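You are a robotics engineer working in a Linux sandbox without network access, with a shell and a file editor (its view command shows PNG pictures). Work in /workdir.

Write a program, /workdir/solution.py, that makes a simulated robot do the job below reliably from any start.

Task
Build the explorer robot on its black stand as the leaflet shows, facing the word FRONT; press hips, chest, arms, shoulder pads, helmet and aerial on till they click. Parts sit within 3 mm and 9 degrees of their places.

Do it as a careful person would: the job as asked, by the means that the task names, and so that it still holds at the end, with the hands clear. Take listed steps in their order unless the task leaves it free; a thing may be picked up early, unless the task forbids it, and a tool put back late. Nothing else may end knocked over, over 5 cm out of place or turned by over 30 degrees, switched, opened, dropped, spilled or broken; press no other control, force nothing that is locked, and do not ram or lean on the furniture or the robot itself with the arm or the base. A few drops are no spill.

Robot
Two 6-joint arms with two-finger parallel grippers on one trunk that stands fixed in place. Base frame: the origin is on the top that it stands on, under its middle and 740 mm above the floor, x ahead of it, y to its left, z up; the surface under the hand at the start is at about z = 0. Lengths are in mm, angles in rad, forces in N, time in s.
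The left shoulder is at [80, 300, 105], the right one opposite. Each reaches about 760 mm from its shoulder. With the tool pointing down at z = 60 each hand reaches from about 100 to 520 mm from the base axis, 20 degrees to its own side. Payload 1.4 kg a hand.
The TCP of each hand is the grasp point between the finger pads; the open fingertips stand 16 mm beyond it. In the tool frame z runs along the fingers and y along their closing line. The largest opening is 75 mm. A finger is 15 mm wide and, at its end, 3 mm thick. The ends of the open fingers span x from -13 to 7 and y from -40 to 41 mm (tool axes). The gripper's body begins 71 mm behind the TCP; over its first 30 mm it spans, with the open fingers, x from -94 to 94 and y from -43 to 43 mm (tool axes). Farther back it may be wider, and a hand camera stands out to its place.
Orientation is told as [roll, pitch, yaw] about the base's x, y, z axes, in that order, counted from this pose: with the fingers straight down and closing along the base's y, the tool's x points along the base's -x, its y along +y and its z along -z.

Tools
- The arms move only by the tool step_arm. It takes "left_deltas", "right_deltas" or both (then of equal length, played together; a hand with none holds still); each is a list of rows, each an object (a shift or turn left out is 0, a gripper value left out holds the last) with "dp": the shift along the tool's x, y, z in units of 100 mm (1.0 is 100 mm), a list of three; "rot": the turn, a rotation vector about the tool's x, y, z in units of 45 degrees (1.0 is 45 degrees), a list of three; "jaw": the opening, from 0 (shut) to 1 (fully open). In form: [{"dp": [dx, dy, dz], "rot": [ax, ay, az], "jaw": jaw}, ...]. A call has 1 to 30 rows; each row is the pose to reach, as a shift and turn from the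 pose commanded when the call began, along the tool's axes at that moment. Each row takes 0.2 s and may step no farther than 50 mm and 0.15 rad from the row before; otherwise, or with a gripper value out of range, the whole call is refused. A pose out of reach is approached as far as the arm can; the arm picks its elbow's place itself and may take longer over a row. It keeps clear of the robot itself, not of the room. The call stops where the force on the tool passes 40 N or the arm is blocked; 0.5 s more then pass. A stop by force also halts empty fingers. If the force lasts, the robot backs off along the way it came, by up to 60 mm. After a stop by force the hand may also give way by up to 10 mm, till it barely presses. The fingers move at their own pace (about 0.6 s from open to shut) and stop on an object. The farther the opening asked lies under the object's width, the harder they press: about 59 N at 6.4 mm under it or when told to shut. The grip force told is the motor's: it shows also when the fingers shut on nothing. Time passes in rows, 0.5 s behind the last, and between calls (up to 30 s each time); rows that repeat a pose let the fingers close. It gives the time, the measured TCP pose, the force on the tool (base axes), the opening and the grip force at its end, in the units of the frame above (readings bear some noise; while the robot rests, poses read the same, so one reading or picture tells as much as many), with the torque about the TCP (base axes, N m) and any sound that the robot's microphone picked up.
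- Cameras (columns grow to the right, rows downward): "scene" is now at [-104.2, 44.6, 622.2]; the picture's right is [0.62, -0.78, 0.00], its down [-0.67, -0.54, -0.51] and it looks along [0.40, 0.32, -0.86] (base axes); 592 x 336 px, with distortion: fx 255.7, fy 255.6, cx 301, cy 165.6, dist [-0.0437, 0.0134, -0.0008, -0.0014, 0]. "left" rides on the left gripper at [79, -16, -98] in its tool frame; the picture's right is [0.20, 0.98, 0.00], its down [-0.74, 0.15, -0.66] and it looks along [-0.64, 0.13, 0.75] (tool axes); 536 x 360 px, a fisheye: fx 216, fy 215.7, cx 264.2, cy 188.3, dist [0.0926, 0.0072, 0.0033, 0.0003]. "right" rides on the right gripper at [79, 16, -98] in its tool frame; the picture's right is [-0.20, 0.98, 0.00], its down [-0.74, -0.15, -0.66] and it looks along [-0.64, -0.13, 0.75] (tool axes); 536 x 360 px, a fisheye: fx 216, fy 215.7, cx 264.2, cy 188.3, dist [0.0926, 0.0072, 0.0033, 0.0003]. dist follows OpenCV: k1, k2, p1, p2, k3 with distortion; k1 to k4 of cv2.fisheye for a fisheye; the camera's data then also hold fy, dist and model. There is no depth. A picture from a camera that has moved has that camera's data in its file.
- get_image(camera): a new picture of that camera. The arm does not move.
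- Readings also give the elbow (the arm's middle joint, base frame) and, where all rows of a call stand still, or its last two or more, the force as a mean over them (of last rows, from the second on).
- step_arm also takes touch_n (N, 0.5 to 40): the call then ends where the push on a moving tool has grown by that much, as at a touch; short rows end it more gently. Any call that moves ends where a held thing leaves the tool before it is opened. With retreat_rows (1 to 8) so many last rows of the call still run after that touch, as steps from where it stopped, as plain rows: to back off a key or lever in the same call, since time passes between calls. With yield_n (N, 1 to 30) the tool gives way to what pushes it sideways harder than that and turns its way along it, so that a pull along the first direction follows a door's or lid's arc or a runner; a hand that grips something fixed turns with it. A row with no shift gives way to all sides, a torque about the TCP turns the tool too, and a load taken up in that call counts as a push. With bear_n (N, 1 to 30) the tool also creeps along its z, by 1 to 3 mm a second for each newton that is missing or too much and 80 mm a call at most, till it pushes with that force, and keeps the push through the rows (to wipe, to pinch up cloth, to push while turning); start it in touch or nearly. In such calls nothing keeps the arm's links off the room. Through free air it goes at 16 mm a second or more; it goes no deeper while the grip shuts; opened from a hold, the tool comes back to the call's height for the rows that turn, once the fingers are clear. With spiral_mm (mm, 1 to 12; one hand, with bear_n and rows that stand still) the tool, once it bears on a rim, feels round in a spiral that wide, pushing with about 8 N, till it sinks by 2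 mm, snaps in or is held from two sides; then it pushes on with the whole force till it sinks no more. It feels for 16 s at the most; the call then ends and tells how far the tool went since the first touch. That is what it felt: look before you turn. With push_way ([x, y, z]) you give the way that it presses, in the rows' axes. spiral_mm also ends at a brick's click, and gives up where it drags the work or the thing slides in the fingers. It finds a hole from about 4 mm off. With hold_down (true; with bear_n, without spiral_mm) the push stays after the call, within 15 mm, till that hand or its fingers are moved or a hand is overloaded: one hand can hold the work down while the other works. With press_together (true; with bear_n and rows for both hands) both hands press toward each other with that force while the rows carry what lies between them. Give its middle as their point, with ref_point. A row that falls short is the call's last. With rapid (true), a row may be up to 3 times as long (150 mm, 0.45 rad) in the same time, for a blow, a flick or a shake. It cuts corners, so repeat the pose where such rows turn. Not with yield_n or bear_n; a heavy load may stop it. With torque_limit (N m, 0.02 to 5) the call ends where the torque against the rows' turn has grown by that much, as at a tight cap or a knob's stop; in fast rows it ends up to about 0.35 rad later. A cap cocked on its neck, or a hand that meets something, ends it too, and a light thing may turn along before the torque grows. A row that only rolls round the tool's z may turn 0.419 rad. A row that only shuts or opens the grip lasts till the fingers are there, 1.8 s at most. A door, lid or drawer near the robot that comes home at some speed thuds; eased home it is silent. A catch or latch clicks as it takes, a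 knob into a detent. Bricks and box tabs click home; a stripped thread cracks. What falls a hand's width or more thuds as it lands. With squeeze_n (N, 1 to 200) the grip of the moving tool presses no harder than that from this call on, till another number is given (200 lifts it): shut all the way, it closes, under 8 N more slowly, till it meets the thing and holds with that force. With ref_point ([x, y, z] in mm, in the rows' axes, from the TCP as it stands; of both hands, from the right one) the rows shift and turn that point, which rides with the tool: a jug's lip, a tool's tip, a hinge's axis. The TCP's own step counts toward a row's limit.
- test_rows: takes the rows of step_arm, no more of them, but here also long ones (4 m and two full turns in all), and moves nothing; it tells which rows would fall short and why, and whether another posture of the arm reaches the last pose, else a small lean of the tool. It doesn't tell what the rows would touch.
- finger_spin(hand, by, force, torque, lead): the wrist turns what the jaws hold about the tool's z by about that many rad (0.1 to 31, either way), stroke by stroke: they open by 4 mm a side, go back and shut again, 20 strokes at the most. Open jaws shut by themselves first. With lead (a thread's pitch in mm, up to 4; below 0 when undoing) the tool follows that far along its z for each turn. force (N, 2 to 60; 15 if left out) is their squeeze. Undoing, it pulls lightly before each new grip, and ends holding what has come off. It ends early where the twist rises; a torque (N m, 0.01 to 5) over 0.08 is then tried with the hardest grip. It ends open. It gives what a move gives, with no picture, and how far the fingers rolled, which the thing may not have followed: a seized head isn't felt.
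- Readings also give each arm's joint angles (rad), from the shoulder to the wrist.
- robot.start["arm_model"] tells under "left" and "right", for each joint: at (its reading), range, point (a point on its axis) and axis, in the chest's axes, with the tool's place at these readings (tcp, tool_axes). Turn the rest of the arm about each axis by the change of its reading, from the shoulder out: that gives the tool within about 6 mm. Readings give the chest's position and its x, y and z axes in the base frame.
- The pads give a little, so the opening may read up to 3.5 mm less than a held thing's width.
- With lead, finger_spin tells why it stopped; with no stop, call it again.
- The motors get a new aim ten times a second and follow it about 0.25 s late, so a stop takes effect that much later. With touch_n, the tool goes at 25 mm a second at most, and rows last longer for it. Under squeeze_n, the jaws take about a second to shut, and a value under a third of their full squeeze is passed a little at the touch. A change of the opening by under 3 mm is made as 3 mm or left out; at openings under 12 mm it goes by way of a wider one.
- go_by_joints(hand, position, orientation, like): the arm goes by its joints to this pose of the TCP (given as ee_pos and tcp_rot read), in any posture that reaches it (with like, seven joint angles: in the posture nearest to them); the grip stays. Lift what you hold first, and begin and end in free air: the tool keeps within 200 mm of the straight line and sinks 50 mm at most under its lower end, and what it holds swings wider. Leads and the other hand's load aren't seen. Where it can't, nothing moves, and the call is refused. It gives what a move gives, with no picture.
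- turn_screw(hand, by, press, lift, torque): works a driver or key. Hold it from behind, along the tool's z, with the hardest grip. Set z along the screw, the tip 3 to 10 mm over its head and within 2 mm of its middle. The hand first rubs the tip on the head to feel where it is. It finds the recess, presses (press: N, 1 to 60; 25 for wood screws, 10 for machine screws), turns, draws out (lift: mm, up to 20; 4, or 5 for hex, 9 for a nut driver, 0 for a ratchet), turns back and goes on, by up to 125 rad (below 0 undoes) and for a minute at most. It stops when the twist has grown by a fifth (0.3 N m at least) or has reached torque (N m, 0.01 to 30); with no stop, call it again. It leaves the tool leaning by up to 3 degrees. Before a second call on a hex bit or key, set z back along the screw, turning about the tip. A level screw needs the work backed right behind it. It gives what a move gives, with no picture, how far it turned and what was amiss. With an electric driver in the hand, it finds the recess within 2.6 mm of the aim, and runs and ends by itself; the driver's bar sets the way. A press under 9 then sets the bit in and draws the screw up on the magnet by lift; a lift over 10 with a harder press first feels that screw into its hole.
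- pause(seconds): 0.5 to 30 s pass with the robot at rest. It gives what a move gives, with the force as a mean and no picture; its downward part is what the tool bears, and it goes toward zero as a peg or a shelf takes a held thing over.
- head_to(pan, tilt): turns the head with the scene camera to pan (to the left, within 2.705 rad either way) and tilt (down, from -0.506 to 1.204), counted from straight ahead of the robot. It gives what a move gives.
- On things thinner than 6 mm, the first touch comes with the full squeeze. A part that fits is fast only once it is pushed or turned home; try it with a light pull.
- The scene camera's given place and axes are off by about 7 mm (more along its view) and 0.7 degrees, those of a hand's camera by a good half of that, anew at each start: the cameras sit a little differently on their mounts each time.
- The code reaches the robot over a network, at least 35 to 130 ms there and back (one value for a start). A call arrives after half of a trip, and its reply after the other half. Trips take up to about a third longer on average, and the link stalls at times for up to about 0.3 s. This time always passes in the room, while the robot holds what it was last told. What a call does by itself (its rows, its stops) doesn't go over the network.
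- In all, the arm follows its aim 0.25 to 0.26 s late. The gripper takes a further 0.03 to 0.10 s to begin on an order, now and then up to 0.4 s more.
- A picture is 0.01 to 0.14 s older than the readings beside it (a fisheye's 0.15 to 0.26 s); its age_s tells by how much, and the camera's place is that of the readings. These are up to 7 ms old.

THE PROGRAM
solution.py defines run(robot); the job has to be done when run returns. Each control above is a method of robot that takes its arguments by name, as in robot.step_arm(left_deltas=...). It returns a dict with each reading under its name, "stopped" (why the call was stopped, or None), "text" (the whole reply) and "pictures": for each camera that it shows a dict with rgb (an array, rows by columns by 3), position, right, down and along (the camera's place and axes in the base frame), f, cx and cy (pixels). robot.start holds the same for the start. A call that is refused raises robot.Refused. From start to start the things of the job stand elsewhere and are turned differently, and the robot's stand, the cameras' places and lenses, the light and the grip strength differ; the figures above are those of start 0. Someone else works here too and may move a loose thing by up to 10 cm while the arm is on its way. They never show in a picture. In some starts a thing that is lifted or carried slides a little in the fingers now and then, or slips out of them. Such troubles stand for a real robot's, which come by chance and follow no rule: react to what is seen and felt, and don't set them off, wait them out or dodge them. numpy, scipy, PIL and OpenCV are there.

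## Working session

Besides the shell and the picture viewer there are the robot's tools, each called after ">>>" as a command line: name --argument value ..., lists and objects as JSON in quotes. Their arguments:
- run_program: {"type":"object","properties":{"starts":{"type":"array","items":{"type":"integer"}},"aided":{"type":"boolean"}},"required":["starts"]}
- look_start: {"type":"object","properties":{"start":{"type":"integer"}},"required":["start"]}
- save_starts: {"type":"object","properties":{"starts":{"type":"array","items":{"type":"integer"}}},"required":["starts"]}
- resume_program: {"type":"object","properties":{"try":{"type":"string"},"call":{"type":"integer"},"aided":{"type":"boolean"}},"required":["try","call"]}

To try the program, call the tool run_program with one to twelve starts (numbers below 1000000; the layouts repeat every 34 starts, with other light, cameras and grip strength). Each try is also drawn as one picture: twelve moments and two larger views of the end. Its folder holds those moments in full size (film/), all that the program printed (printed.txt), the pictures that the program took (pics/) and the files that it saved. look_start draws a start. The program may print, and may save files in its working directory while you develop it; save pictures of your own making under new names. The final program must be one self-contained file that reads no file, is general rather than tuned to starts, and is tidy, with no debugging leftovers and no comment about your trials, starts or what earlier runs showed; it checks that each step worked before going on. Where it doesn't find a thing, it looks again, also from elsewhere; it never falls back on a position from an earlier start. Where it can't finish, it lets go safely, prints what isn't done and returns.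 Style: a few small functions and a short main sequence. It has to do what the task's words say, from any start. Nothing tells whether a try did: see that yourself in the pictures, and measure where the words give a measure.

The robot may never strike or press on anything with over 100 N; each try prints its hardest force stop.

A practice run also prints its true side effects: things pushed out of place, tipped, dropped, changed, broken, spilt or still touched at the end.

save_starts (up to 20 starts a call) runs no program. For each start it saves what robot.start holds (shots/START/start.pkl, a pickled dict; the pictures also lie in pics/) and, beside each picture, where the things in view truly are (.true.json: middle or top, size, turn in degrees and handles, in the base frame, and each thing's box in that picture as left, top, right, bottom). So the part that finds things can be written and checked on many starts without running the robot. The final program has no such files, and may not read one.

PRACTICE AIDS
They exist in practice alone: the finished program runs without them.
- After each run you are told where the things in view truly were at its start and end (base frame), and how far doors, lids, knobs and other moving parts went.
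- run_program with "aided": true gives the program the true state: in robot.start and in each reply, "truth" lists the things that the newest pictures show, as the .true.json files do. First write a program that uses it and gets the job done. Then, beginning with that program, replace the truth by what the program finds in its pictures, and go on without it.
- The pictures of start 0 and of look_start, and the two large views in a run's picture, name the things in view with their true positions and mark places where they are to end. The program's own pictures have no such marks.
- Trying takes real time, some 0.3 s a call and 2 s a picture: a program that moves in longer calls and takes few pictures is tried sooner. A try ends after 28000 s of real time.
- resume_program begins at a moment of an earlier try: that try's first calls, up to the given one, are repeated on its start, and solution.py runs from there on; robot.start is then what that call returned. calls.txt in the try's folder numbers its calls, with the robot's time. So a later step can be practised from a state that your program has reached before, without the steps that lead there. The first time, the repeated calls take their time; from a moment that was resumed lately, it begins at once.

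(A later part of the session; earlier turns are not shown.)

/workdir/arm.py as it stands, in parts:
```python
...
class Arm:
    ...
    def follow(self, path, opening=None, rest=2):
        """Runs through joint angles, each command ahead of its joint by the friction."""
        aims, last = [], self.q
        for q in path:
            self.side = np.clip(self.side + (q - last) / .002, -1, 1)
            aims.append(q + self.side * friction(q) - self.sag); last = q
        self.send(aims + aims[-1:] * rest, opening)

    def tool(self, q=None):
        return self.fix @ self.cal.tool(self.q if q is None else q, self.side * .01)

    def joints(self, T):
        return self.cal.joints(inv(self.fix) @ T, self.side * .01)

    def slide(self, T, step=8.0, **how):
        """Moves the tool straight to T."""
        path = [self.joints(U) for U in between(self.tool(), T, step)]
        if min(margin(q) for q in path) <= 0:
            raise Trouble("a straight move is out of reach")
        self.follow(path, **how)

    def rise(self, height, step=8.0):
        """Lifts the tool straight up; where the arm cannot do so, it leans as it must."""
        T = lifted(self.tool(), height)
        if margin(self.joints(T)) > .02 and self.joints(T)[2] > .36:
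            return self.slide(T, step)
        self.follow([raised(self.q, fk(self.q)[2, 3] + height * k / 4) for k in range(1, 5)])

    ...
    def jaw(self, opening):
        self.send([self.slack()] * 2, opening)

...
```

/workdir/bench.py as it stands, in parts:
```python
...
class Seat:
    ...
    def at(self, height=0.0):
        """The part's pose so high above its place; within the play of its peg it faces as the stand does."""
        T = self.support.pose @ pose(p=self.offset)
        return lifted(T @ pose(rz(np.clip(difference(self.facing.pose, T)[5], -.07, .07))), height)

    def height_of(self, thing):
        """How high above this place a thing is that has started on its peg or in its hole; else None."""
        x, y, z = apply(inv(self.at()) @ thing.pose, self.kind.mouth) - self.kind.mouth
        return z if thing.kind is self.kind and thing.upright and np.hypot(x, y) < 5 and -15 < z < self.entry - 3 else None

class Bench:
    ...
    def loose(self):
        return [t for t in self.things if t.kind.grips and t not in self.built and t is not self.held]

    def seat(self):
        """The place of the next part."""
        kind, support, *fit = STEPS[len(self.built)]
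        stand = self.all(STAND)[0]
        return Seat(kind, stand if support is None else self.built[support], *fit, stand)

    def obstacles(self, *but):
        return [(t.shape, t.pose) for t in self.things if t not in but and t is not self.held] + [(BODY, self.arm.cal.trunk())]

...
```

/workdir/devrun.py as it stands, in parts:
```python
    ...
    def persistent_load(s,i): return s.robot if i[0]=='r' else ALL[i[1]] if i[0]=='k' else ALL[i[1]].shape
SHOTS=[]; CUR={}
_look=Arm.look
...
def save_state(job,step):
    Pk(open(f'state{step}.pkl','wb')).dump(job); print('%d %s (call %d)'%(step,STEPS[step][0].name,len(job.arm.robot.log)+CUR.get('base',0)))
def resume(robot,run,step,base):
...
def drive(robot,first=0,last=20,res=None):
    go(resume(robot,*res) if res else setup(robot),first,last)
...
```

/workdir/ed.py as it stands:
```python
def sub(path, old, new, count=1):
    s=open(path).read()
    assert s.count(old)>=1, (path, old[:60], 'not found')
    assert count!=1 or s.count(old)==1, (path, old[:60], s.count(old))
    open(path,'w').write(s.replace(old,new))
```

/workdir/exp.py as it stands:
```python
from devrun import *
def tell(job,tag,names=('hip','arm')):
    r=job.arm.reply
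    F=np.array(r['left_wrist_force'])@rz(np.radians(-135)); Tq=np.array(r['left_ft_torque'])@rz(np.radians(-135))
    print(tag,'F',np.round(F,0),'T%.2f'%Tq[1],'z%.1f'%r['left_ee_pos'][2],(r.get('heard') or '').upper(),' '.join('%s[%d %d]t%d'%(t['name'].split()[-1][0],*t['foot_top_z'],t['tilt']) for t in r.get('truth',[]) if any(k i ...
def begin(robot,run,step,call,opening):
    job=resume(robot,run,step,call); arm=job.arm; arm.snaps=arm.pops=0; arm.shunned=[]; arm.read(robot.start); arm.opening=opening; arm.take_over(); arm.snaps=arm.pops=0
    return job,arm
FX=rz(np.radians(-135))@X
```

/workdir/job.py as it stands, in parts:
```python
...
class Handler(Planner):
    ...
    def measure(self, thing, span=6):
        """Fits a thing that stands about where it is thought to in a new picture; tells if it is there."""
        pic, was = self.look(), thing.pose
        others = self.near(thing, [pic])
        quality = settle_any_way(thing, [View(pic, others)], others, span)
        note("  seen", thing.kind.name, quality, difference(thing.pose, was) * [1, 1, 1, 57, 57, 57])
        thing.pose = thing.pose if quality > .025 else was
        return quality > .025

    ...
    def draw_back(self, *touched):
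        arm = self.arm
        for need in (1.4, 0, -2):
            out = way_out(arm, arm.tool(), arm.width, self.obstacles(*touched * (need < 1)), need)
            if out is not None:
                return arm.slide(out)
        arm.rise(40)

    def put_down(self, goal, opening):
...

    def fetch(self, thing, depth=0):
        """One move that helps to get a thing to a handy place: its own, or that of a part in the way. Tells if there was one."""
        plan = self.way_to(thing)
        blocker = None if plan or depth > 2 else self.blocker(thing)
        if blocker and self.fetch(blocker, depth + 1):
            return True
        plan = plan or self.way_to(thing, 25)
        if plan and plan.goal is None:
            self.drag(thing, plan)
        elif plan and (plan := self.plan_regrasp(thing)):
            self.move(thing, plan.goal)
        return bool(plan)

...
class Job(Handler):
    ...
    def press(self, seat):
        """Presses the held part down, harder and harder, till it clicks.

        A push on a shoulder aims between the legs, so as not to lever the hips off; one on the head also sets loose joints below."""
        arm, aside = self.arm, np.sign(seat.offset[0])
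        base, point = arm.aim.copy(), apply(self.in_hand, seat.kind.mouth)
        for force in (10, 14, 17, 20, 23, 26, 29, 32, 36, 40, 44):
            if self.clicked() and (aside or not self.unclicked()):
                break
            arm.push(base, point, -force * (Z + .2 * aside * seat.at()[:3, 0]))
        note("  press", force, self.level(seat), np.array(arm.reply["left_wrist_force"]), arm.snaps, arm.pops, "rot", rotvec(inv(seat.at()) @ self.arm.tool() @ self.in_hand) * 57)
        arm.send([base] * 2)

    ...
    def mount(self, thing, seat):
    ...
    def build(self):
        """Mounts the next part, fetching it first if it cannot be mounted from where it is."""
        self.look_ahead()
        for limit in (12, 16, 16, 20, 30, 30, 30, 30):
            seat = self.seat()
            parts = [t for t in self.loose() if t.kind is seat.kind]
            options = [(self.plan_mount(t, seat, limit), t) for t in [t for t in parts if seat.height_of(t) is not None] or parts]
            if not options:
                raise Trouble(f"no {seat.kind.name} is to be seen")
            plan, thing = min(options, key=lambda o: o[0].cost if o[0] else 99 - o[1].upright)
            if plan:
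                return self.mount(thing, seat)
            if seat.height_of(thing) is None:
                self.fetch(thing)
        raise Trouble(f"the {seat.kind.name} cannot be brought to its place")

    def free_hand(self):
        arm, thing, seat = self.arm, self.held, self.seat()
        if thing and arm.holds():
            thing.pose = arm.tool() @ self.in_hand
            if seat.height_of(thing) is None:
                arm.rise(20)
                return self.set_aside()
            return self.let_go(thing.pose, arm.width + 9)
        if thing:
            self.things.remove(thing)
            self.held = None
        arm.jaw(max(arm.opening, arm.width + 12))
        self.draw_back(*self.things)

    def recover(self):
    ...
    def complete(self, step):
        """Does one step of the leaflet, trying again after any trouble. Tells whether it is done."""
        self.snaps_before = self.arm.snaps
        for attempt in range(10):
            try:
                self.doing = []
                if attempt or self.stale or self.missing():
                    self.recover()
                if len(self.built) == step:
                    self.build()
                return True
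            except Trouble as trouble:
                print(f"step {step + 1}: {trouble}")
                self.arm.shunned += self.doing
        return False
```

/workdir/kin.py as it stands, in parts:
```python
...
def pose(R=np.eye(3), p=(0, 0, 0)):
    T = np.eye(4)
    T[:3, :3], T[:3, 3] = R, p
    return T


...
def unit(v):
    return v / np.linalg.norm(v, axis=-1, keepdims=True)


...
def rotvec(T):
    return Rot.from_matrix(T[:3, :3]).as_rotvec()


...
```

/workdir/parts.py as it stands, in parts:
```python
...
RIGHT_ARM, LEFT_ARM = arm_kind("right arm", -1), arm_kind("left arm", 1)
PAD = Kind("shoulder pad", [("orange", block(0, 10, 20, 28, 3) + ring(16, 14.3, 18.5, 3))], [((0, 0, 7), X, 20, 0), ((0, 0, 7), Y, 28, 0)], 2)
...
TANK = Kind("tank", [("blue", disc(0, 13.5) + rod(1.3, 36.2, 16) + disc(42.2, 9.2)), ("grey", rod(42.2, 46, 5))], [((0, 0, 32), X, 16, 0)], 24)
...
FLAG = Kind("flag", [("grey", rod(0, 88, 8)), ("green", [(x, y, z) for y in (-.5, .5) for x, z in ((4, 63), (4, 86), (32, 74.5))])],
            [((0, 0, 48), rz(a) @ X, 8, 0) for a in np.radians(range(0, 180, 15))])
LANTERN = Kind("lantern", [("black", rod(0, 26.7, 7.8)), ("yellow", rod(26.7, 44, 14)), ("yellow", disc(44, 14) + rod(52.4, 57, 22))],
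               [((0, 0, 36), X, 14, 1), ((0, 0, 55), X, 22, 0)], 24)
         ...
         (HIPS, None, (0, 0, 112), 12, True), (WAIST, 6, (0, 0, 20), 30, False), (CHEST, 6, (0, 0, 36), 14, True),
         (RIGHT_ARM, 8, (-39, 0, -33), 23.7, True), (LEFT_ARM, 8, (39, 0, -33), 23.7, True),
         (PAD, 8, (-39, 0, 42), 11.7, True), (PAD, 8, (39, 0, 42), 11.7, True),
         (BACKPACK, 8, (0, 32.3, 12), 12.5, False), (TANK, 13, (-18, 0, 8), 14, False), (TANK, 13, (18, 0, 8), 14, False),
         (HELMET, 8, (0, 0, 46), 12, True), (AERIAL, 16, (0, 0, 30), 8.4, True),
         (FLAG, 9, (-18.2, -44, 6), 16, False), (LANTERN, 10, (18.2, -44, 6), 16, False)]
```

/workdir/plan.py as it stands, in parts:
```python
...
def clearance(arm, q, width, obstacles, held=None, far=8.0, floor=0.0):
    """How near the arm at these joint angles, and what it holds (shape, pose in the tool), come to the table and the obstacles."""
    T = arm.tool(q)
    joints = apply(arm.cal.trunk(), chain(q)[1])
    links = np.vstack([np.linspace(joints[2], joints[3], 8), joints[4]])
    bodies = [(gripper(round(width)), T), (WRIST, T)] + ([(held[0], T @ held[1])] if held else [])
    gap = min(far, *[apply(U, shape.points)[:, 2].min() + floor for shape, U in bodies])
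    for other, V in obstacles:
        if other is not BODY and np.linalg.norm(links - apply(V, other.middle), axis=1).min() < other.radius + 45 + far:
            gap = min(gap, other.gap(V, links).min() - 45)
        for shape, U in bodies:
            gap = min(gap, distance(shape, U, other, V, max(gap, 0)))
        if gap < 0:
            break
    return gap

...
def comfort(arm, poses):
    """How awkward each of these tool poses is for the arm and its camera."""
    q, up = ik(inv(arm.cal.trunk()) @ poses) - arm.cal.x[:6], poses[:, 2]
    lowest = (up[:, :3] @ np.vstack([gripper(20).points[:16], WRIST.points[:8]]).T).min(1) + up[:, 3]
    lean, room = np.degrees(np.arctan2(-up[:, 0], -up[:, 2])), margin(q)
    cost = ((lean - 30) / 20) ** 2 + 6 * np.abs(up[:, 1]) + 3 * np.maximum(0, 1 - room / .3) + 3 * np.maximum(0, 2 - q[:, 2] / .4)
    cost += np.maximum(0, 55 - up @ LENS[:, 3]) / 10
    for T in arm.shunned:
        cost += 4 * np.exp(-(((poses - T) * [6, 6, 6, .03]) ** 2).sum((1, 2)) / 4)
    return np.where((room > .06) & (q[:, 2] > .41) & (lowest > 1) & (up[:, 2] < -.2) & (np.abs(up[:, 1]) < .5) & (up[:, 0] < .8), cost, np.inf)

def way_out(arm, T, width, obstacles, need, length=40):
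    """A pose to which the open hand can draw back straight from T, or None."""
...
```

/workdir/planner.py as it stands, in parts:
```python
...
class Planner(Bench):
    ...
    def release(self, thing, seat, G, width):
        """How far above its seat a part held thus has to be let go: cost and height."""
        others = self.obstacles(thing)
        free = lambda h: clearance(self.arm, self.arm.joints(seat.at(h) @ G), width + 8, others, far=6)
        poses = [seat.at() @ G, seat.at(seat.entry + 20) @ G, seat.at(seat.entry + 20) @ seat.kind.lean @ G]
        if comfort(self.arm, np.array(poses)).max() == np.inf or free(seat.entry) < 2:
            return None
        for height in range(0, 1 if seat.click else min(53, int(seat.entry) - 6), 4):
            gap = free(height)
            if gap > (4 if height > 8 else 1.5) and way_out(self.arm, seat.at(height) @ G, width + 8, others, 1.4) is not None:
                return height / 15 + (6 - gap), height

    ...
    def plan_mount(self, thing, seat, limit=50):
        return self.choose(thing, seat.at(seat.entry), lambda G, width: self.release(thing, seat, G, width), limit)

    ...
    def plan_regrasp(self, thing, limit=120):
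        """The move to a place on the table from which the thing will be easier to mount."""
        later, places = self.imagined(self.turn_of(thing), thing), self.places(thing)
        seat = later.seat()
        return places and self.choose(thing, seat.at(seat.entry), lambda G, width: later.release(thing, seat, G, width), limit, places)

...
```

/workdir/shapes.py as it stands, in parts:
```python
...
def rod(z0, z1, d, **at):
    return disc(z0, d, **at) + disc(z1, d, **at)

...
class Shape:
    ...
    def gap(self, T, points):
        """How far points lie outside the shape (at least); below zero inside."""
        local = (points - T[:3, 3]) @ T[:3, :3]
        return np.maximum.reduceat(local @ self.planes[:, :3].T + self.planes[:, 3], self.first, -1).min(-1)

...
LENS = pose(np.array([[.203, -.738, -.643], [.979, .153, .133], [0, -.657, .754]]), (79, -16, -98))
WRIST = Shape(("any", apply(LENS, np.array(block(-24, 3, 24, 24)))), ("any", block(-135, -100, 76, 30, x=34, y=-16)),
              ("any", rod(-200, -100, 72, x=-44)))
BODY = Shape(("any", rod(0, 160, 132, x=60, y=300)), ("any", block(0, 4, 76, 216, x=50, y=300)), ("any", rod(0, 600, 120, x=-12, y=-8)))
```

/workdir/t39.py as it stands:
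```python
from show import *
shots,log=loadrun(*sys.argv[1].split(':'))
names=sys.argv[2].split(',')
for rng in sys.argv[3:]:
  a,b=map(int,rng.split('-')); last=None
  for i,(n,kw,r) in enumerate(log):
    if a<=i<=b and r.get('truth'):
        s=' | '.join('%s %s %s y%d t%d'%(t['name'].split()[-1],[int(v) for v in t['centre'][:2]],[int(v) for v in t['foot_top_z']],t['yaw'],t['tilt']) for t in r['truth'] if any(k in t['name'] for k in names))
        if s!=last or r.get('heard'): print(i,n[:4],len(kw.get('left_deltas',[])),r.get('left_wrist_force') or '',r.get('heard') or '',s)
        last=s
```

```bash
cd /workdir
python - <<'E'
from ed import sub
sub('job.py',"-force * (Z + .2 * aside * seat.at()[:3, 0])","-force * (Z + .45 * aside * seat.at()[:3, 0])")
sub('job.py',"for force in (10, 14, 17, 20, 23, 26, 29, 32, 36, 40, 44):","for force in (10, 14, 17, 20, 22, 24, 26, 29, 32, 36) + (40, 44) * (not aside):")
sub('planner.py',"free = lambda h: clearance(self.arm, self.arm.joints(seat.at(h) @ G), width + 8, others, far=6)",
 "free = lambda h: min(clearance(self.arm, self.arm.joints(seat.at(h) @ G), w, others, far=6) for w in (width, width + 8))")
sub('parts.py',"(RIGHT_ARM, 8, (-39, 0, -33), 23.7, True), (LEFT_ARM, 8, (39, 0, -33), 23.7, True)","(RIGHT_ARM, 8, (-39, 0, -32.3), 23, True), (LEFT_ARM, 8, (39, 0, -32.3), 23, True)")
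sub('parts.py',"(PAD, 8, (-39, 0, 42), 11.7, True), (PAD, 8, (39, 0, 42), 11.7, True)","(PAD, 8, (-39, 0, 43), 10.7, True), (PAD, 8, (39, 0, 43), 10.7, True)")
sub('parts.py',"(TANK, 13, (-18, 0, 8), 14, False), (TANK, 13, (18, 0, 8), 14, False)","(TANK, 13, (-18, 0, 6), 16, False), (TANK, 13, (18, 0, 6), 16, False)")
sub('parts.py',"(FLAG, 9, (-18.2, -44, 6), 16, False), (LANTERN, 10, (18.2, -44, 6), 16, False)","(FLAG, 9, (-18.2, -44, 4), 18, False), (LANTERN, 10, (18.2, -44, 4), 18, False)")
E
python t39.py 25:2 helmet,aerial,pad,chest 625-630 680-686 | cut -c1-260; cat t10.py; cat fit.py
```

```text
625 step 2 [0.5, 1.0, 11.7]  chest [439, 239] [149, 208] y-135 t0
628 step 2 [0.4, 0.6, 18.3] snap chest [439, 239] [149, 208] y-135 t0
630 step 2 [0.8, 2.2, 20.8]  chest [439, 240] [148, 206] y-135 t0
680 step 2 [0.8, 0.5, 9.9]  chest [438, 241] [148, 207] y-135 t1
682 step 2 [-0.1, 0.3, 16.6] snap chest [438, 241] [147, 207] y-135 t1
from off import *
import glob
lean=lambda T:round(np.degrees(np.arctan2(-T[2,0],-T[2,2])))
class Dry(Job):
    def move(s,thing,goal):
        p=s.plan_move(thing,goal); print('  ',len(s.built),'move',thing.kind.name,goal[:2,3].round(),'up',goal[2,:3].round(1),'cost %.1f'%p.cost,'w',p.width,'lean',lean(thing.pose@p.first),lean(goal@p.last)); thing.pose=goal
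    def drag(s,thing,p):
        print('  ',len(s.built),'drag',thing.kind.name,'r %.0f'%s.radius(thing),'cost %.1f tilt %.2f w %.0f'%(p.cost,(thing.pose@p.first)[2,1],p.width),'tip z %.0f'%apply(thing.pose@p.first,[1,0,14.7])[2]); thing.pose=thing.pose@p.last@inv(p.first)
    def mount(s,thing,seat):
        b=s.plan_mount(thing,seat); T=seat.at()@b.last
        if b.cost>8 or V: print('  ',len(s.built),seat.kind.name,'cost %.1f'%b.cost,'w',b.width,'lean',lean(T),'at',b.last[:3,3].round(),'rel',b.ending,'yaw',round(np.degrees(np.arctan2(T[1,1],T[0,1]))-90))
        thing.pose=seat.at(); s.built.append(thing)
def dry(n):
    f=f'/workdir/dry{n}.pkl'
    if not os.path.exists(f):
        arm,pics=load_survey(n); job=Job.__new__(Job); job.arm=arm; job.things=[]; job.built=[]; job.held=None; job.dice=np.random.default_rng(0)
        job.take_stock(arm.calibrate(pics),False); Pk(open(f,'wb')).dump(job)
    job=Un(open(f,'rb')).load(); job.__class__=Dry; return job
V='-v' in sys.argv
if __name__=='__main__':
  for n in [int(a) for a in sys.argv[1:] if a!='-v']:
    job=dry(n); print('start',n); t0=time.time()
    for step in range(20):
        try: job.build()
        except Trouble as e: print('  FAIL',step,repr(e)); break
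    print('  t %.0f'%(time.time()-t0),flush=True)
from shapes import *

class Outline:
    """Points on the edges of a shape that a picture can show, each with the paints expected on its two sides."""

    def __init__(self, shape, T, pic, others=(), spacing=3.0):
        eye = pic.pose[:3, 3]; self.pic = pic; shape = pic.own or shape
        facing = shape.planes @ (inv(T) @ pic.pose[:, 3]) > 0
        a, b, f, g = shape.edges.T
        sharp = np.einsum("ij,ij->i", shape.planes[f, :3], shape.planes[g, :3]) < .9
        a, b, f, g = shape.edges[(facing[f] != facing[g]) | (facing[f] & sharp)].T
        corners = pic.project(apply(T, shape.points))
        count = np.minimum(np.linalg.norm(corners[a] - corners[b], axis=1) / spacing + .65, 60).astype(int)
        part = (np.arange(count.sum()) - np.repeat(np.cumsum(count) - count, count) + .5) / np.repeat(count, count)
        a, b, f = (np.repeat(v, count) for v in (a, b, f))
        P = apply(T, shape.points[a] + (shape.points[b] - shape.points[a]) * part[:, None])
        along = unit(shape.points[b] - shape.points[a]) @ T[:3, :3].T
        ray, far = unit(P - eye), np.linalg.norm(P - eye, axis=1)
        side = unit(np.cross(ray, along) + 1e-9)
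        rays = unit(np.vstack([ray - side * .002, ray + side * .002]))
        reach, face = shape.cast(T, eye, rays)
        paint, own = np.where(reach < np.inf, shape.paint[face], ANY), reach < np.inf
        for other, U in [*others, *pic.blockers]:
            d, k = other.cast(U, eye, rays)
            paint, own, reach = np.where(d < reach, other.paint[k], paint), own & (reach <= d), np.minimum(d, reach)
        reach, face, paint, own = (v.reshape(2, -1) for v in (reach, face, paint, own))
        mine = own & (shape.solid[face] == shape.solid[f])
        seen = mine.any(0) & (mine | (reach > far * .985)).all(0)
        flush = own.all(0) & (paint[0] == paint[1]) & ((shape.planes[face[0], :3] * shape.planes[face[1], :3]).sum(1) > .9)
        uv = pic.project(P)
        keep = seen & ~flush & pic.shows(uv)
        self.points, self.uv, self.paint, self.source = P[keep], uv[keep], paint[:, keep], (a[keep], b[keep], part[keep])
        step = pic.project(P + along * .1)[keep] - self.uv
        across = pic.project(P + side * .1)[keep] - self.uv
        self.normal = unit(step[:, ::-1] * [1, -1] + 1e-12)
        gain = (across * self.normal).sum(1) * 10
        self.normal *= np.sign(gain)[:, None]
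        self.slope = side[keep] * np.abs(gain)[:, None]
        self.weight = np.where(self.paint[0] == self.paint[1], .3, 1.0)

    def motion(self, pivot):
        """Pixels that each edge point moves across its edge for a shift, and a turn about pivot, of the shape."""
        return np.hstack([self.slope, np.cross(self.points - pivot, self.slope)])

    def profile(self, reach):
        """How well the picture shows each edge at half-pixel steps across it."""
        n = int(2 * reach); s = np.arange(-n - 5, n + 6) / 2
        uv = self.uv[:, None] + self.normal[:, None] * s[:, None]
        along = self.normal[:, None, ::-1] * [1, -1]
        c = sum(sample(self.pic.rgb, uv + k * along) for k in (-1, 0, 1)) / 3
        cut = lambda v, k: v[:, 5 + k:v.shape[1] - 5 + k]
        level = np.sqrt(cut(c, 0).sum(-1) + 30) * .8
        fine, wide = (np.linalg.norm(cut(c, k) - cut(c, -k), axis=-1) / level for k in (2, 5))
        peak = cut(np.pad(fine, ((0, 0), (5, 5)), "edge"), -2) + cut(np.pad(fine, ((0, 0), (5, 5)), "edge"), 2)
        strong = np.minimum(fine, wide) * np.clip(2 * fine / (peak + 1e-3), 0, 1.5) ** 2
        score = strong / (strong + 1.5)
        if self.pic.tints is not None:
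            tints = sample(self.pic.tints, uv)
            for k, way in ((0, -4), (1, 4)):
                mine, facing = self.paint[k, :, None], self.paint[1 - k, :, None]
                like = likeness(cut(tints, way), np.where(mine == ANY, facing, mine))
                score *= np.where(mine == ANY, 1 - .5 * like * (facing != ANY), np.minimum(.15 + 1.4 * like, 1))
        return score, fine

    def misses(self, reach):
        """Pixels from each edge point to the edge that the picture shows, and how far that can be trusted."""
        score, fine = self.profile(reach + .5)
        s = (np.arange(fine.shape[1]) - fine.shape[1] // 2) / 2
        l, m, r = fine[:, :-2], fine[:, 1:-1], fine[:, 2:]
        value = score[:, 1:-1] * (m >= l) * (m > r)
        i, k = np.arange(len(m)), (value / (1 + (s[1:-1] / reach) ** 2)).argmax(1)
        l, m, r = l[i, k], m[i, k], r[i, k]
        return s[1:-1][k] + np.clip((r - l) / (2 * m - l - r + 1e-6), -1, 1) / 4, value[i, k] * self.weight

def search(shape, T, pics, axes, spans, others=(), pivot=None, steps=7):
    """The best pose on a lattice about T; axes are the six-vectors of shift and turn along which it spans."""
    pivot = apply(T, shape.middle) if pivot is None else pivot
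    lattice = np.stack(np.meshgrid(*[np.linspace(-s, s, 2 * steps + 1) for s in spans]), -1).reshape(-1, len(spans)) @ axes
    total = np.zeros(len(lattice))
    for pic in pics:
        line = Outline(shape, T, pic, others, 4.0)
        if len(line.uv):
            offset = np.rint(2 * line.motion(pivot) @ lattice.T).astype(int)
            n = min(np.abs(offset).max() + 1, 120)
            score = line.profile(n / 2)[0]
            width = int(n / steps / 2) * 2 + 1
            score = cv2.blur(cv2.dilate(score, np.ones((1, width), np.uint8)), (width, 1))
            total += line.weight @ np.take_along_axis(score, np.clip(offset, -n, n) + n, 1)
    return moved(T, lattice[total.argmax()], pivot)

def refine(shape, T, pics, info, others=(), anchor=None, reaches=(3, 2, 1.5, 1.5)):
    """Fits the edges; info (6 by 6) ties the pose to anchor. Gives the pose, the share of edges found and their number."""
    anchor = T if anchor is None else anchor
    for reach in reaches:
        pivot = T[:3, 3]; J, e, w, full = [np.zeros((0, 6))], [[]], [[]], [[]]
        for pic in pics:
            line = Outline(shape, T, pic, others)
            if len(line.uv):
                miss, trust = line.misses(reach)
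                J.append(line.motion(pivot)); e.append(miss); w.append(trust); full.append(line.weight)
        J, e, w, full = (np.concatenate(v) for v in (J, e, w, full))
        d, off = np.zeros(6), difference(anchor, T)
        for scale in (reach / 2, reach / 3, reach / 3):
            W = w / (1 + ((e - J @ d) / scale) ** 2) ** 2
            d = np.linalg.solve(J.T * W @ J + info, J.T * W @ e + info @ off)
        T = moved(T, d, pivot)
    return T, float(W.sum() / (full.sum() + 3)), float(full.sum())

LEVEL = np.eye(6)[[0, 1, 5]]
STANDING = np.diag([1e-2, 1e-2, 1e4, 1e7, 1e7, 3.0])
LEANING = np.diag([1e-2, 1e-2, 3, 300, 300, 3.0])
```

```bash
cd /workdir; python - <<'E'
from ed import sub
# round parts keep their turn about their own axis
sub('job.py',"""        thing.pose = thing.pose if quality > .025 else was
""","""        if thing.kind.round:
            thing.pose = thing.pose @ pose(rz(rotvec(inv(thing.pose) @ was)[2]))
        thing.pose = thing.pose if quality > .025 else was
""")
# draw back
sub('job.py',"""        arm = self.arm
        for need in (1.4, 0, -2):
            out = way_out(arm, arm.tool(), arm.width, self.obstacles(*touched * (need < 1)), need)
            if out is not None:
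                return arm.slide(out)
        arm.rise(40)
""","""        arm = self.arm
        for need in (1.4, 0, -2):
            out = way_out(arm, arm.tool(), arm.width, self.obstacles(*touched * (need < 1)), need)
            if out is not None:
                return arm.slide(out)
        arm.follow(np.linspace(arm.q, way_clear(arm, self.obstacles()), 6)[1:])
""")
sub('job.py',"""        arm.jaw(max(arm.opening, arm.width + 12))
        self.draw_back(*self.things)
""","""        if clearance(arm, arm.q, arm.width, self.obstacles(), far=16) < 15:
            arm.jaw(max(arm.opening, arm.width + 12))
            self.draw_back(*self.loose())
""")
open('plan.py','a').write('''
def way_clear(arm, obstacles):
    """Joint angles a short way off, in the direction in which the hand gets clear of things best."""
    J = jac(arm.q) * np.array([1, 1, 1, 60, 60, 60])[:, None]
    ways = unit(np.random.default_rng(0).normal(size=(120, 6)) * [1, 1, 1, .3, .3, .3]) * 35
    ends = np.clip(arm.q + ways @ J @ np.linalg.inv(J.T @ J + 100 * np.eye(6)), LIMITS[:, 0] + .04, LIMITS[:, 1] - .04)
    return max(ends, key=lambda end: sum(clearance(arm, q, arm.width, obstacles, far=15) for q in np.linspace(arm.q, end, 5)[1:]))
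''')
# wider berth for the wrist and the links
sub('plan.py',"""            gap = min(gap, other.gap(V, links).min() - 45)
""","""            gap = min(gap, other.gap(V, links).min() - 48)
""")
sub('shapes.py','rod(-200, -100, 72, x=-44)','rod(-200, -100, 78, x=-44)')
sub('plan.py',"    cost += np.maximum(0, 55 - up @ LENS[:, 3]) / 10\n","    cost += np.maximum(0, 55 - up @ LENS[:, 3]) / 10 + (q[:, 5] / 1.6) ** 2\n")
# regrasp only where it pays
sub('job.py',"""    def fetch(self, thing, depth=0):
        \"\"\"One move that helps to get a thing to a handy place: its own, or that of a part in the way. Tells if there was one.\"\"\"
""","""    def fetch(self, thing, limit=120, depth=0):
        \"\"\"One move that helps to get a thing to a handy place: its own, or that of a part in the way. Tells if there was one.\"\"\"
""")
sub('job.py',"self.fetch(blocker, depth + 1)","self.fetch(blocker, depth=depth + 1)")
sub('job.py',"(plan := self.plan_regrasp(thing))","(plan := self.plan_regrasp(thing, limit))")
sub('job.py',"""            options = [(self.plan_mount(t, seat, limit), t) for t in [t for t in parts if seat.height_of(t) is not None] or parts]
""","""            started = [t for t in parts if seat.height_of(t) is not None]
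            options = [(self.plan_mount(t, seat, 30), t) for t in started or parts]
""")
sub('job.py',"""            if plan:
                return self.mount(thing, seat)
            if seat.height_of(thing) is None:
                self.fetch(thing)
""","""            if plan and (started or plan.cost < limit or not self.fetch(thing, 2 * plan.cost)):
                return self.mount(thing, seat)
            if not plan and (started or not self.fetch(thing)):
                break
""")
sub('job.py',"        self.snaps_before = self.arm.snaps\n","        self.snaps_before, self.arm.shunned = self.arm.snaps, []\n")
sub('t10.py',"job.__class__=Dry; return job","job.__class__=Dry; job.arm.shunned=[]; return job")
sub('devrun.py',"""print('%d %s (call %d)'%(step,STEPS[step][0].name,len(job.arm.robot.log)+CUR.get('base',0)))""","""print('%d %s (call %d) wall %d cpu %d'%(step,STEPS[step][0].name,len(job.arm.robot.log)+CUR.get('base',0),time.time()-T0,time.process_time()))""")
sub('devrun.py',"SHOTS=[]; CUR={}","SHOTS=[]; CUR={}; T0=time.time()")
E
export OMP_NUM_THREADS=1; (python t10.py 0 1 2 3 > /tmp/d0.txt 2>&1 &); time python t10.py 4 5 6 7 > /tmp/d1.txt 2>&1; sleep 20; cat /tmp/d0.txt /tmp/d1.txt | cut -c1-120
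```

```text
start 0
   6 drag helmet r 724 cost 9.2 tilt -0.37 w 21 tip z 25
   6 move helmet [285. 490.] up [0. 0. 1.] cost 8.0 w 32 lean 44 44
   6 move chest [342. 363.] up [0. 0. 1.] cost 0.7 w 38 lean 32 32
   6 drag aerial r 700 cost 16.6 tilt -0.43 w 7 tip z 13
   6 move aerial [325. 426.] up [0. 0. 1.] cost 1.9 w 16 lean 36 36
   10 move left arm [402. 347.] up [0. 0. 1.] cost 2.0 w 35 lean 16 16
   12 shoulder pad cost 8.8 w 28 lean 40 at [ 2. -0. 18.] rel 0 yaw 42
   17 aerial cost 9.1 w 16 lean 44 at [ 2. -0. 17.] rel 0 yaw 42
  t 65
start 1
   9 move right arm [359. 434.] up [0. 0. 1.] cost 0.7 w 18 lean 44 44
   9 drag helmet r 722 cost 4.3 tilt -0.36 w 29 tip z 17
   9 move helmet [358. 360.] up [0. 0. 1.] cost 1.7 w 32 lean 32 32
   9 drag aerial r 688 cost 0.0 tilt -0.00 w 40 tip z 14
   9 drag aerial r 562 cost 0.0 tilt -0.00 w 37 tip z 11
   9 move aerial [268. 410.] up [0. 0. 1.] cost 1.7 w 16 lean 28 28
   10 move left arm [471. 489.] up [0. 0. 1.] cost 0.6 w 18 lean 28 28
   11 move shoulder pad [306. 537.] up [0. 0. 1.] cost 2.5 w 20 lean 28 28
   12 move shoulder pad [330.  94.] up [0. 0. 1.] cost 8.2 w 20 lean -4 -4
   17 aerial cost 9.2 w 16 lean 48 at [ 6. -0. 20.] rel 0 yaw 46
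  t 81
start 2
   6 drag helmet r 589 cost 0.2 tilt 0.00 w 28 tip z 20
   6 move helmet [342. 349.] up [0. 0. 1.] cost 0.9 w 32 lean 32 32
   9 drag aerial r 702 cost 4.1 tilt 0.00 w 5 tip z 14
   9 move aerial [381. 452.] up [0. 0. 1.] cost 5.6 w 16 lean 40 40
   10 move left arm [402. 569.] up [0. 0. 1.] cost 2.6 w 18 lean 16 16
   17 aerial cost 9.1 w 16 lean 48 at [ 6. -0. 20.] rel 0 yaw 43
  t 51
start 3
   6 drag helmet r 660 cost 2.5 tilt -0.00 w 27 tip z 23
   6 move helmet [329. 348.] up [0. 0. 1.] cost 11.6 w 32 lean 36 36
   6 move aerial [255. 482.] up [0. 0. 1.] cost 7.9 w 16 lean 44 44
   10 move left arm [448. 485.] up [0. 0. 1.] cost 1.3 w 35 lean 28 28
   12 move shoulder pad [363. 454.] up [0. 0. 1.] cost 2.7 w 28 lean 24 24
   17 aerial cost 9.1 w 16 lean 44 at [ 2. -0. 17.] rel 0 yaw 47
  t 53
start 4
   6 drag helmet r 661 cost 2.8 tilt -0.19 w 28 tip z 19
   6 move helmet [380. 402.] up [0. 0. 1.] cost 1.4 w 32 lean 32 32
   6 drag aerial r 697 cost 4.0 tilt 0.00 w 13 tip z 8
   6 move aerial [278. 446.] up [0. 0. 1.] cost 0.9 w 16 lean 32 32
   8 drag chest r 625 cost 1.7 tilt -0.06 w 51 tip z 17
   9 move right arm [450. 472.] up [0. 0. 1.] cost 1.3 w 18 lean 48 48
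   10 move left arm [442. 555.] up [0. 0. 1.] cost 1.1 w 35 lean 28 28
   12 move shoulder pad [295. 301.] up [0. 0. 1.] cost 2.7 w 20 lean 36 36
   17 aerial cost 8.4 w 16 lean 44 at [ 6. -0. 20.] rel 0 yaw 47
  t 77
start 5
   1 boot cost 10.2 w 28 lean 16 at [ 0. -2. 18.] rel 52 yaw -47
   9 drag helmet r 690 cost 0.0 tilt -0.00 w 29 tip z 8
   9 move helmet [312. 353.] up [0. 0. 1.] cost -0.2 w 32 lean 32 32
   9 move right arm [415. 460.] up [0. 0. 1.] cost 5.1 w 18 lean 56 56
   9 drag aerial r 707 cost 3.3 tilt -0.07 w 8 tip z 11
   9 move aerial [271. 460.] up [0. 0. 1.] cost 1.0 w 16 lean 32 32
   10 move left arm [473. 496.] up [0. 0. 1.] cost 1.0 w 35 lean 28 28
   10 left arm cost 8.4 w 18 lean 52 at [25.  0. 67.] rel 0 yaw 43
   12 move shoulder pad [404. 419.] up [0. 0. 1.] cost 5.9 w 28 lean 4 4
   12 shoulder pad cost 8.4 w 28 lean 48 at [ 6. -0. 17.] rel 0 yaw 43
   17 aerial cost 10.5 w 16 lean 52 at [ 6. -0. 19.] rel 0 yaw 43
  t 70
start 6
   6 move helmet [295. 460.] up [0. 0. 1.] cost 4.8 w 32 lean 40 40
   9 drag aerial r 698 cost 4.0 tilt -0.00 w 16 tip z 14
   9 move aerial [428. 424.] up [0. 0. 1.] cost 0.9 w 16 lean 32 32
   10 move left arm [395. 574.] up [0. 0. 1.] cost 1.3 w 18 lean 20 20
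   17 aerial cost 8.3 w 16 lean 44 at [ 6. -0. 20.] rel 0 yaw 44
  t 50
start 7
   6 drag helmet r 640 cost 0.8 tilt -0.00 w 25 tip z 23
   6 move helmet [398. 410.] up [0. 0. 1.] cost 0.1 w 32 lean 32 32
   6 drag aerial r 625 cost 1.0 tilt -0.00 w 42 tip z 14
   7 move aerial [298. 459.] up [0. 0. 1.] cost 6.6 w 16 lean 40 40
   10 move left arm [349. 331.] up [0. 0. 1.] cost 1.1 w 18 lean 20 20
   12 move shoulder pad [296. 380.] up [0. 0. 1.] cost 1.8 w 20 lean 28 28
   17 aerial cost 9.2 w 16 lean 48 at [ 6. -0. 20.] rel 0 yaw 44
  t 53
real	4m9.306s
user	4m5.886s
sys	0m0.150s
```

```bash
cd /workdir; cat > solution.py <<'E'
import sys; sys.path.insert(0,'/workdir')
from devrun import *
def run(robot): drive(robot)
E
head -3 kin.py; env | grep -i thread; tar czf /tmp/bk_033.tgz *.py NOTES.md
```

```text
import copy
import itertools
from collections import namedtuple
```

>>> run_program --starts '[0,1,3,5]' --aided true

```text
start 0: the program ran to its end; ended at 1902 s after 969 calls; force stops 0; side effects: none; picture: runs/033_start0/film.png
truly, at the start (base frame, mm): purple boot middle [432.0, 398.0, 8.0], turned -150.0 degrees; white shin middle [371.0, 360.0, 22.0], turned -132.0 degrees; grey thigh middle [486.0, 357.0, 18.0], turned 178.0 degrees; purple boot middle [256.0, 282.0, 8.0], turned -158.0 degrees; white shin middle [322.0, 179.0, 22.0], turned -136.0 degrees; grey thigh middle [411.0, 103.0, 18.0], turned -113.0 degrees; black waist middle [532.0, 445.0, 8.0], turned -150.0 degrees; blue air tank middle [335.0, 97.0, 23.0], turned -137.0 degrees; blue air tank middle [266.0, 46.0, 23.0], turned -163.0 degrees; grey backpack middle [200.0, 112.0, 11.0], turned -136.0 degrees; flag middle [236.0, -78.0, 47.0], turned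 -135.0 degrees; yellow lantern middle [202.0, -21.0, 33.0], turned -135.0 degrees; white hip block middle [426.0, 515.0, 25.0], turned -114.0 degrees; purple chest middle [637.0, 381.0, 29.0], turned -147.0 degrees; white arm middle [512.0, 569.0, 38.0], turned -129.0 degrees; white arm middle [96.0, 132.0, 38.0], turned -163.0 degrees
truly, at the end (base frame, mm): purple boot middle [411.0, 238.0, 24.0], turned -135.0 degrees; white shin middle [415.0, 234.0, 54.0], turned -135.0 degrees; grey thigh middle [416.0, 233.0, 94.0], turned 135.0 degrees; purple boot middle [440.0, 268.0, 24.0], turned -135.0 degrees; white shin middle [445.0, 263.0, 54.0], turned -135.0 degrees; grey thigh middle [446.0, 263.0, 94.0], turned -135.0 degrees; black waist middle [431.0, 248.0, 140.0], turned -135.0 degrees; blue air tank middle [440.0, 212.0, 189.0], turned -118.0 degrees; blue air tank middle [465.0, 237.0, 189.0], turned -156.0 degrees; grey backpack middle [453.0, 225.0, 171.0], turned -135.0 degrees; flag middle [236.0, -78.0, 47.0], turned -135.0 degrees; yellow lantern middle [202.0, -21.0, 33.0], turned -135.0 degrees; white hip block middle [429.0, 249.0, 137.0], turned -135.0 degrees; purple chest middle [439.0, 239.0, 177.0], turned -135.0 degrees; white arm middle [450.0, 297.0, 154.0], turned -134.0 degrees; white arm middle [380.0, 227.0, 154.0], turned -133.0 degrees
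iss [ 7.01 -0.17 -0.18] 1
  engaged [ 0.66 -1.28 -6.91] [-0.2  0.1 -0.1]
  down [ 1.46 -0.48  2.41] [1.5 0.1 3.1] rot [ 0.31  0.15 -0.11]
  press 44 [  5.17  -5.28 -13.2 ] [ 2.5  0.6 32.4] 8 2 rot [-2.02 -1.73 -0.07]
  mounted 0.34 [-0.2  -0.03 -1.21  0.07 -0.1   3.11]
17 aerial (call 721) wall 1101 cpu 266
step 18: the aerial cannot be brought to its place
found 23 missing []
step 18: the aerial cannot be brought to its place
found 23 missing []
step 18: the aerial cannot be brought to its place
found 23 missing []
step 18: the aerial cannot be brought to its place
found 23 missing []
step 18: the aerial cannot be brought to its place
found 23 missing []
step 18: the aerial cannot be brought to its place
found 23 missing []
step 18: the aerial cannot be brought to its place
found 23 missing []
step 18: the aerial cannot be brought to its place
found 23 missing []
step 18: the aerial cannot be brought to its place
found 23 missing []
step 18: the aerial cannot be brought to its place

start 1: the program ran to its end; ended at 2452 s after 1199 calls; force stops 0; side effects: none; picture: runs/033_start1/film.png
truly, at the start (base frame, mm): purple boot middle [493.0, 374.0, 8.0], turned -153.0 degrees; white shin middle [378.0, 373.0, 22.0], turned -157.0 degrees; grey thigh middle [528.0, 310.0, 18.0], turned -156.0 degrees; purple boot middle [264.0, 307.0, 8.0], turned -110.0 degrees; white shin middle [314.0, 140.0, 22.0], turned -130.0 degrees; grey thigh middle [403.0, 85.0, 18.0], turned -124.0 degrees; black waist middle [561.0, 255.0, 8.0], turned -133.0 degrees; blue air tank middle [312.0, 203.0, 23.0], turned -142.0 degrees; blue air tank middle [247.0, 69.0, 23.0], turned -156.0 degrees; grey backpack middle [228.0, 126.0, 11.0], turned -124.0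 degrees; flag middle [236.0, -78.0, 47.0], turned -135.0 degrees; yellow lantern middle [202.0, -21.0, 33.0], turned -135.0 degrees; white hip block middle [491.0, 487.0, 25.0], turned -133.0 degrees; purple chest middle [632.0, 365.0, 29.0], turned -156.0 degrees; white arm middle [590.0, 538.0, 38.0], turned -126.0 degrees; white arm middle [178.0, 243.0, 38.0], turned -131.0 degrees
truly, at the end (base frame, mm): purple boot middle [411.0, 238.0, 24.0], turned -135.0 degrees; white shin middle [416.0, 234.0, 54.0], turned -135.0 degrees; grey thigh middle [417.0, 233.0, 94.0], turned -135.0 degrees; purple boot middle [440.0, 268.0, 24.0], turned -134.0 degrees; white shin middle [445.0, 264.0, 54.0], turned -135.0 degrees; grey thigh middle [446.0, 263.0, 94.0], turned -135.0 degrees; black waist middle [431.0, 248.0, 140.0], turned -134.0 degrees; blue air tank middle [466.0, 238.0, 189.0], turned -146.0 degrees; blue air tank middle [507.0, 116.0, 8.0], turned 139.0 degrees; grey backpack middle [453.0, 225.0, 171.0], turned -134.0 degrees; flag middle [236.0, -78.0, 47.0], turned -135.0 degrees; yellow lantern middle [202.0, -21.0, 33.0], turned -135.0 degrees; white hip block middle [430.0, 249.0, 137.0], turned -134.0 degrees; purple chest middle [439.0, 240.0, 177.0], turned -135.0 degrees; white arm middle [450.0, 298.0, 154.0], turned -133.0 degrees; white arm middle [381.0, 228.0, 154.0], turned -135.0 degrees
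0.48 -1.12 -0.45]
  S 0.21 0.34 [0.05 0.24 0.37] at [ 0.11 -0.81  3.02] rot [ 0.4  -0.14  0.14]
    miss [ 2.92  0.33 -0.38] 0
  engaged [ 0.41 -0.92 -7.8 ] [-0.9  0.6 -1.3]
  down [ 0.19 -0.63  6.63] [1.5 0.4 1.4] rot [-0.23 -0.43  0.1 ]
  mounted 0.27 [-0.13  0.35 -0.42 -0.21 -0.07  0.55]
15 tank (call 947) wall 1351 cpu 317
step 16: the tank cannot be brought to its place
found 23 missing []
step 16: the tank cannot be brought to its place
found 23 missing []
step 16: the tank cannot be brought to its place
found 23 missing []
step 16: the tank cannot be brought to its place
found 23 missing []
step 16: the tank cannot be brought to its place
found 23 missing []
step 16: the tank cannot be brought to its place
found 23 missing []
step 16: the tank cannot be brought to its place
found 23 missing []
step 16: the tank cannot be brought to its place
found 23 missing []
step 16: the tank cannot be brought to its place
found 23 missing []
step 16: the tank cannot be brought to its place

start 3: the program ran to its end; ended at 1960 s after 1254 calls; force stops 0; side effects: none; picture: runs/033_start3/film.png
truly, at the start (base frame, mm): purple boot middle [315.0, 414.0, 8.0], turned -123.0 degrees; white shin middle [501.0, 350.0, 22.0], turned -133.0 degrees; grey thigh middle [584.0, 315.0, 18.0], turned -144.0 degrees; purple boot middle [328.0, 298.0, 8.0], turned -127.0 degrees; white shin middle [313.0, 153.0, 22.0], turned -172.0 degrees; grey thigh middle [436.0, 143.0, 18.0], turned -149.0 degrees; black waist middle [416.0, 439.0, 8.0], turned -177.0 degrees; blue air tank middle [392.0, 72.0, 23.0], turned -145.0 degrees; blue air tank middle [330.0, -13.0, 23.0], turned -157.0 degrees; grey backpack middle [269.0, 72.0, 11.0], turned -126.0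 degrees; flag middle [236.0, -78.0, 47.0], turned -135.0 degrees; yellow lantern middle [202.0, -21.0, 33.0], turned -135.0 degrees; white hip block middle [571.0, 490.0, 25.0], turned -127.0 degrees; purple chest middle [646.0, 375.0, 29.0], turned -131.0 degrees; white arm middle [482.0, 573.0, 38.0], turned -111.0 degrees; white arm middle [77.0, 161.0, 38.0], turned -126.0 degrees
truly, at the end (base frame, mm): purple boot middle [411.0, 238.0, 24.0], turned -136.0 degrees; white shin middle [445.0, 264.0, 54.0], turned -136.0 degrees; grey thigh middle [416.0, 233.0, 94.0], turned 135.0 degrees; purple boot middle [440.0, 268.0, 24.0], turned -135.0 degrees; white shin middle [415.0, 234.0, 54.0], turned -136.0 degrees; grey thigh middle [446.0, 262.0, 94.0], turned -134.0 degrees; black waist middle [431.0, 248.0, 140.0], turned -135.0 degrees; blue air tank middle [467.0, 236.0, 190.0], turned -159.0 degrees; blue air tank middle [439.0, 214.0, 190.0], turned -136.0 degrees; grey backpack middle [454.0, 225.0, 172.0], turned -141.0 degrees; flag middle [428.0, 310.0, 164.0], turned -141.0 degrees; yellow lantern middle [359.0, 238.0, 149.0], turned -92.0 degrees; white hip block middle [430.0, 249.0, 137.0], turned -135.0 degrees; purple chest middle [439.0, 239.0, 178.0], turned -135.0 degrees; white arm middle [451.0, 297.0, 154.0], turned -135.0 degrees; white arm middle [381.0, 228.0, 154.0], turned -135.0 degrees
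.4  -0.42 -0.23] 5
  engaged [1.18 0.3  0.69] [-1.3 -0.6  3.8]
  coaxed [ 0. -0.  0.] [1.09 0.34 1.69] [0.3 0.2 0.7]
  S 0.19 0.25 [-0.17  0.04  0.24] at [ 0.85  0.3  19.85] rot [ 0.21 -0.71  0.01]
  S 0.26 0.25 [ 0.11 -0.04 -0.02] at [-1.39 -2.28  4.67] rot [ 0.52  0.52 -0.17]
    miss [ 4.81 -0.11 -0.96] 1
  S 0.26 0.24 [-0.05  0.09  0.06] at [-0.37 -1.6   4.72] rot [ 0.87  0.18 -0.33]
    miss [ 4.79 -0.09  0.26] 4
  engaged [-1.3  -0.76  0.88] [-1.8  0.5  2.4]
  coaxed [ 0. -0.  0.] [-1.1  -0.87  1.27] [-0.7 -0.4  1.6]
  S 0.22 0.24 [-0.06  0.08 -0.02] at [-1.09 -1.77 20.35] rot [-0.15 -0.45 -0.51]
  S 0.27 0.24 [ 0.06 -0.06  0.04] at [ 0.71 -2.63  4.98] rot [ 0.8  -0.05 -0.01]
    miss [ 5.06  0.1  -0.81] 3
  S 0.26 0.23 [ 0.05 -0.07 -0.3 ] at [ 1.49 -1.95  5.25] rot [ 0.86 -0.24 -0.12]
    miss [5.2  0.27 0.23] 2
  engaged [ 2.1  -3.19 -8.12] [-0.2 -0.8 -0.9]
  down [ 2.47 -2.23  1.6 ] [ 1.5 -0.5  2. ] rot [-0.38 -0.62 -0.1 ]
  mounted 0.32 [-0.04 -0.12  0.53  0.   -0.03 -0.79]

start 5: the program ran to its end; ended at 2463 s after 1268 calls; force stops 0; side effects: none; picture: runs/033_start5/film.png
truly, at the start (base frame, mm): purple boot middle [471.0, 430.0, 8.0], turned -176.0 degrees; white shin middle [384.0, 393.0, 22.0], turned -97.0 degrees; grey thigh middle [507.0, 349.0, 18.0], turned -123.0 degrees; purple boot middle [277.0, 309.0, 8.0], turned -113.0 degrees; white shin middle [324.0, 172.0, 22.0], turned -126.0 degrees; grey thigh middle [336.0, 111.0, 18.0], turned -137.0 degrees; black waist middle [553.0, 474.0, 8.0], turned -139.0 degrees; blue air tank middle [283.0, 131.0, 23.0], turned -105.0 degrees; blue air tank middle [298.0, 76.0, 23.0], turned -162.0 degrees; grey backpack middle [229.0, 95.0, 11.0], turned -101.0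 degrees; flag middle [236.0, -78.0, 47.0], turned -135.0 degrees; yellow lantern middle [202.0, -21.0, 33.0], turned -135.0 degrees; white hip block middle [485.0, 531.0, 25.0], turned -100.0 degrees; purple chest middle [644.0, 394.0, 29.0], turned -130.0 degrees; white arm middle [617.0, 527.0, 38.0], turned -115.0 degrees; white arm middle [138.0, 35.0, 38.0], turned -149.0 degrees
truly, at the end (base frame, mm): purple boot middle [411.0, 238.0, 24.0], turned -134.0 degrees; white shin middle [415.0, 233.0, 54.0], turned -136.0 degrees; grey thigh middle [416.0, 232.0, 94.0], turned -135.0 degrees; purple boot middle [440.0, 267.0, 24.0], turned -135.0 degrees; white shin middle [445.0, 263.0, 54.0], turned -133.0 degrees; grey thigh middle [446.0, 262.0, 94.0], turned -135.0 degrees; black waist middle [431.0, 247.0, 140.0], turned -135.0 degrees; blue air tank middle [440.0, 213.0, 190.0], turned -151.0 degrees; grey backpack middle [453.0, 224.0, 172.0], turned -139.0 degrees; flag middle [236.0, -78.0, 47.0], turned -135.0 degrees; yellow lantern middle [202.0, -21.0, 33.0], turned -135.0 degrees; white hip block middle [430.0, 249.0, 137.0], turned -135.0 degrees; purple chest middle [439.0, 239.0, 178.0], turned -136.0 degrees; white arm middle [451.0, 297.0, 154.0], turned -134.0 degrees; white arm middle [381.0, 228.0, 154.0], turned -136.0 degrees; orange shoulder pad middle [459.0, 275.0, 200.0], turned -135.0 degrees
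 4.85] rot [ 0.64 -0.19 -0.07]
    miss [4.89 1.08 0.04] 6
  engaged [ 0.15  0.51 -6.24] [-0.5  0.4 -0.2]
  down [0.77 1.13 1.16] [ 1.4 -1.2  1.1] rot [ 0.12 -0.12 -0.03]
  press 44 [ 4.39 -0.52 -8.96] [-0.2  1.1 33.9] 7 0 rot [-0.64 -1.81 -0.1 ]
  mounted 0.02 [  0.01  -0.01 -10.95   0.     0.     1.97]
step 18: the aerial is not home
  gone? aerial 649.42
found 23 missing []
step 18: the aerial cannot be brought to its place
found 23 missing []
step 18: the aerial cannot be brought to its place
found 23 missing []
step 18: the aerial cannot be brought to its place
found 23 missing []
step 18: the aerial cannot be brought to its place
found 23 missing []
step 18: the aerial cannot be brought to its place
found 23 missing []
step 18: the aerial cannot be brought to its place
found 23 missing []
step 18: the aerial cannot be brought to its place
found 23 missing []
step 18: the aerial cannot be brought to its place
found 23 missing []
step 18: the aerial cannot be brought to its place
```

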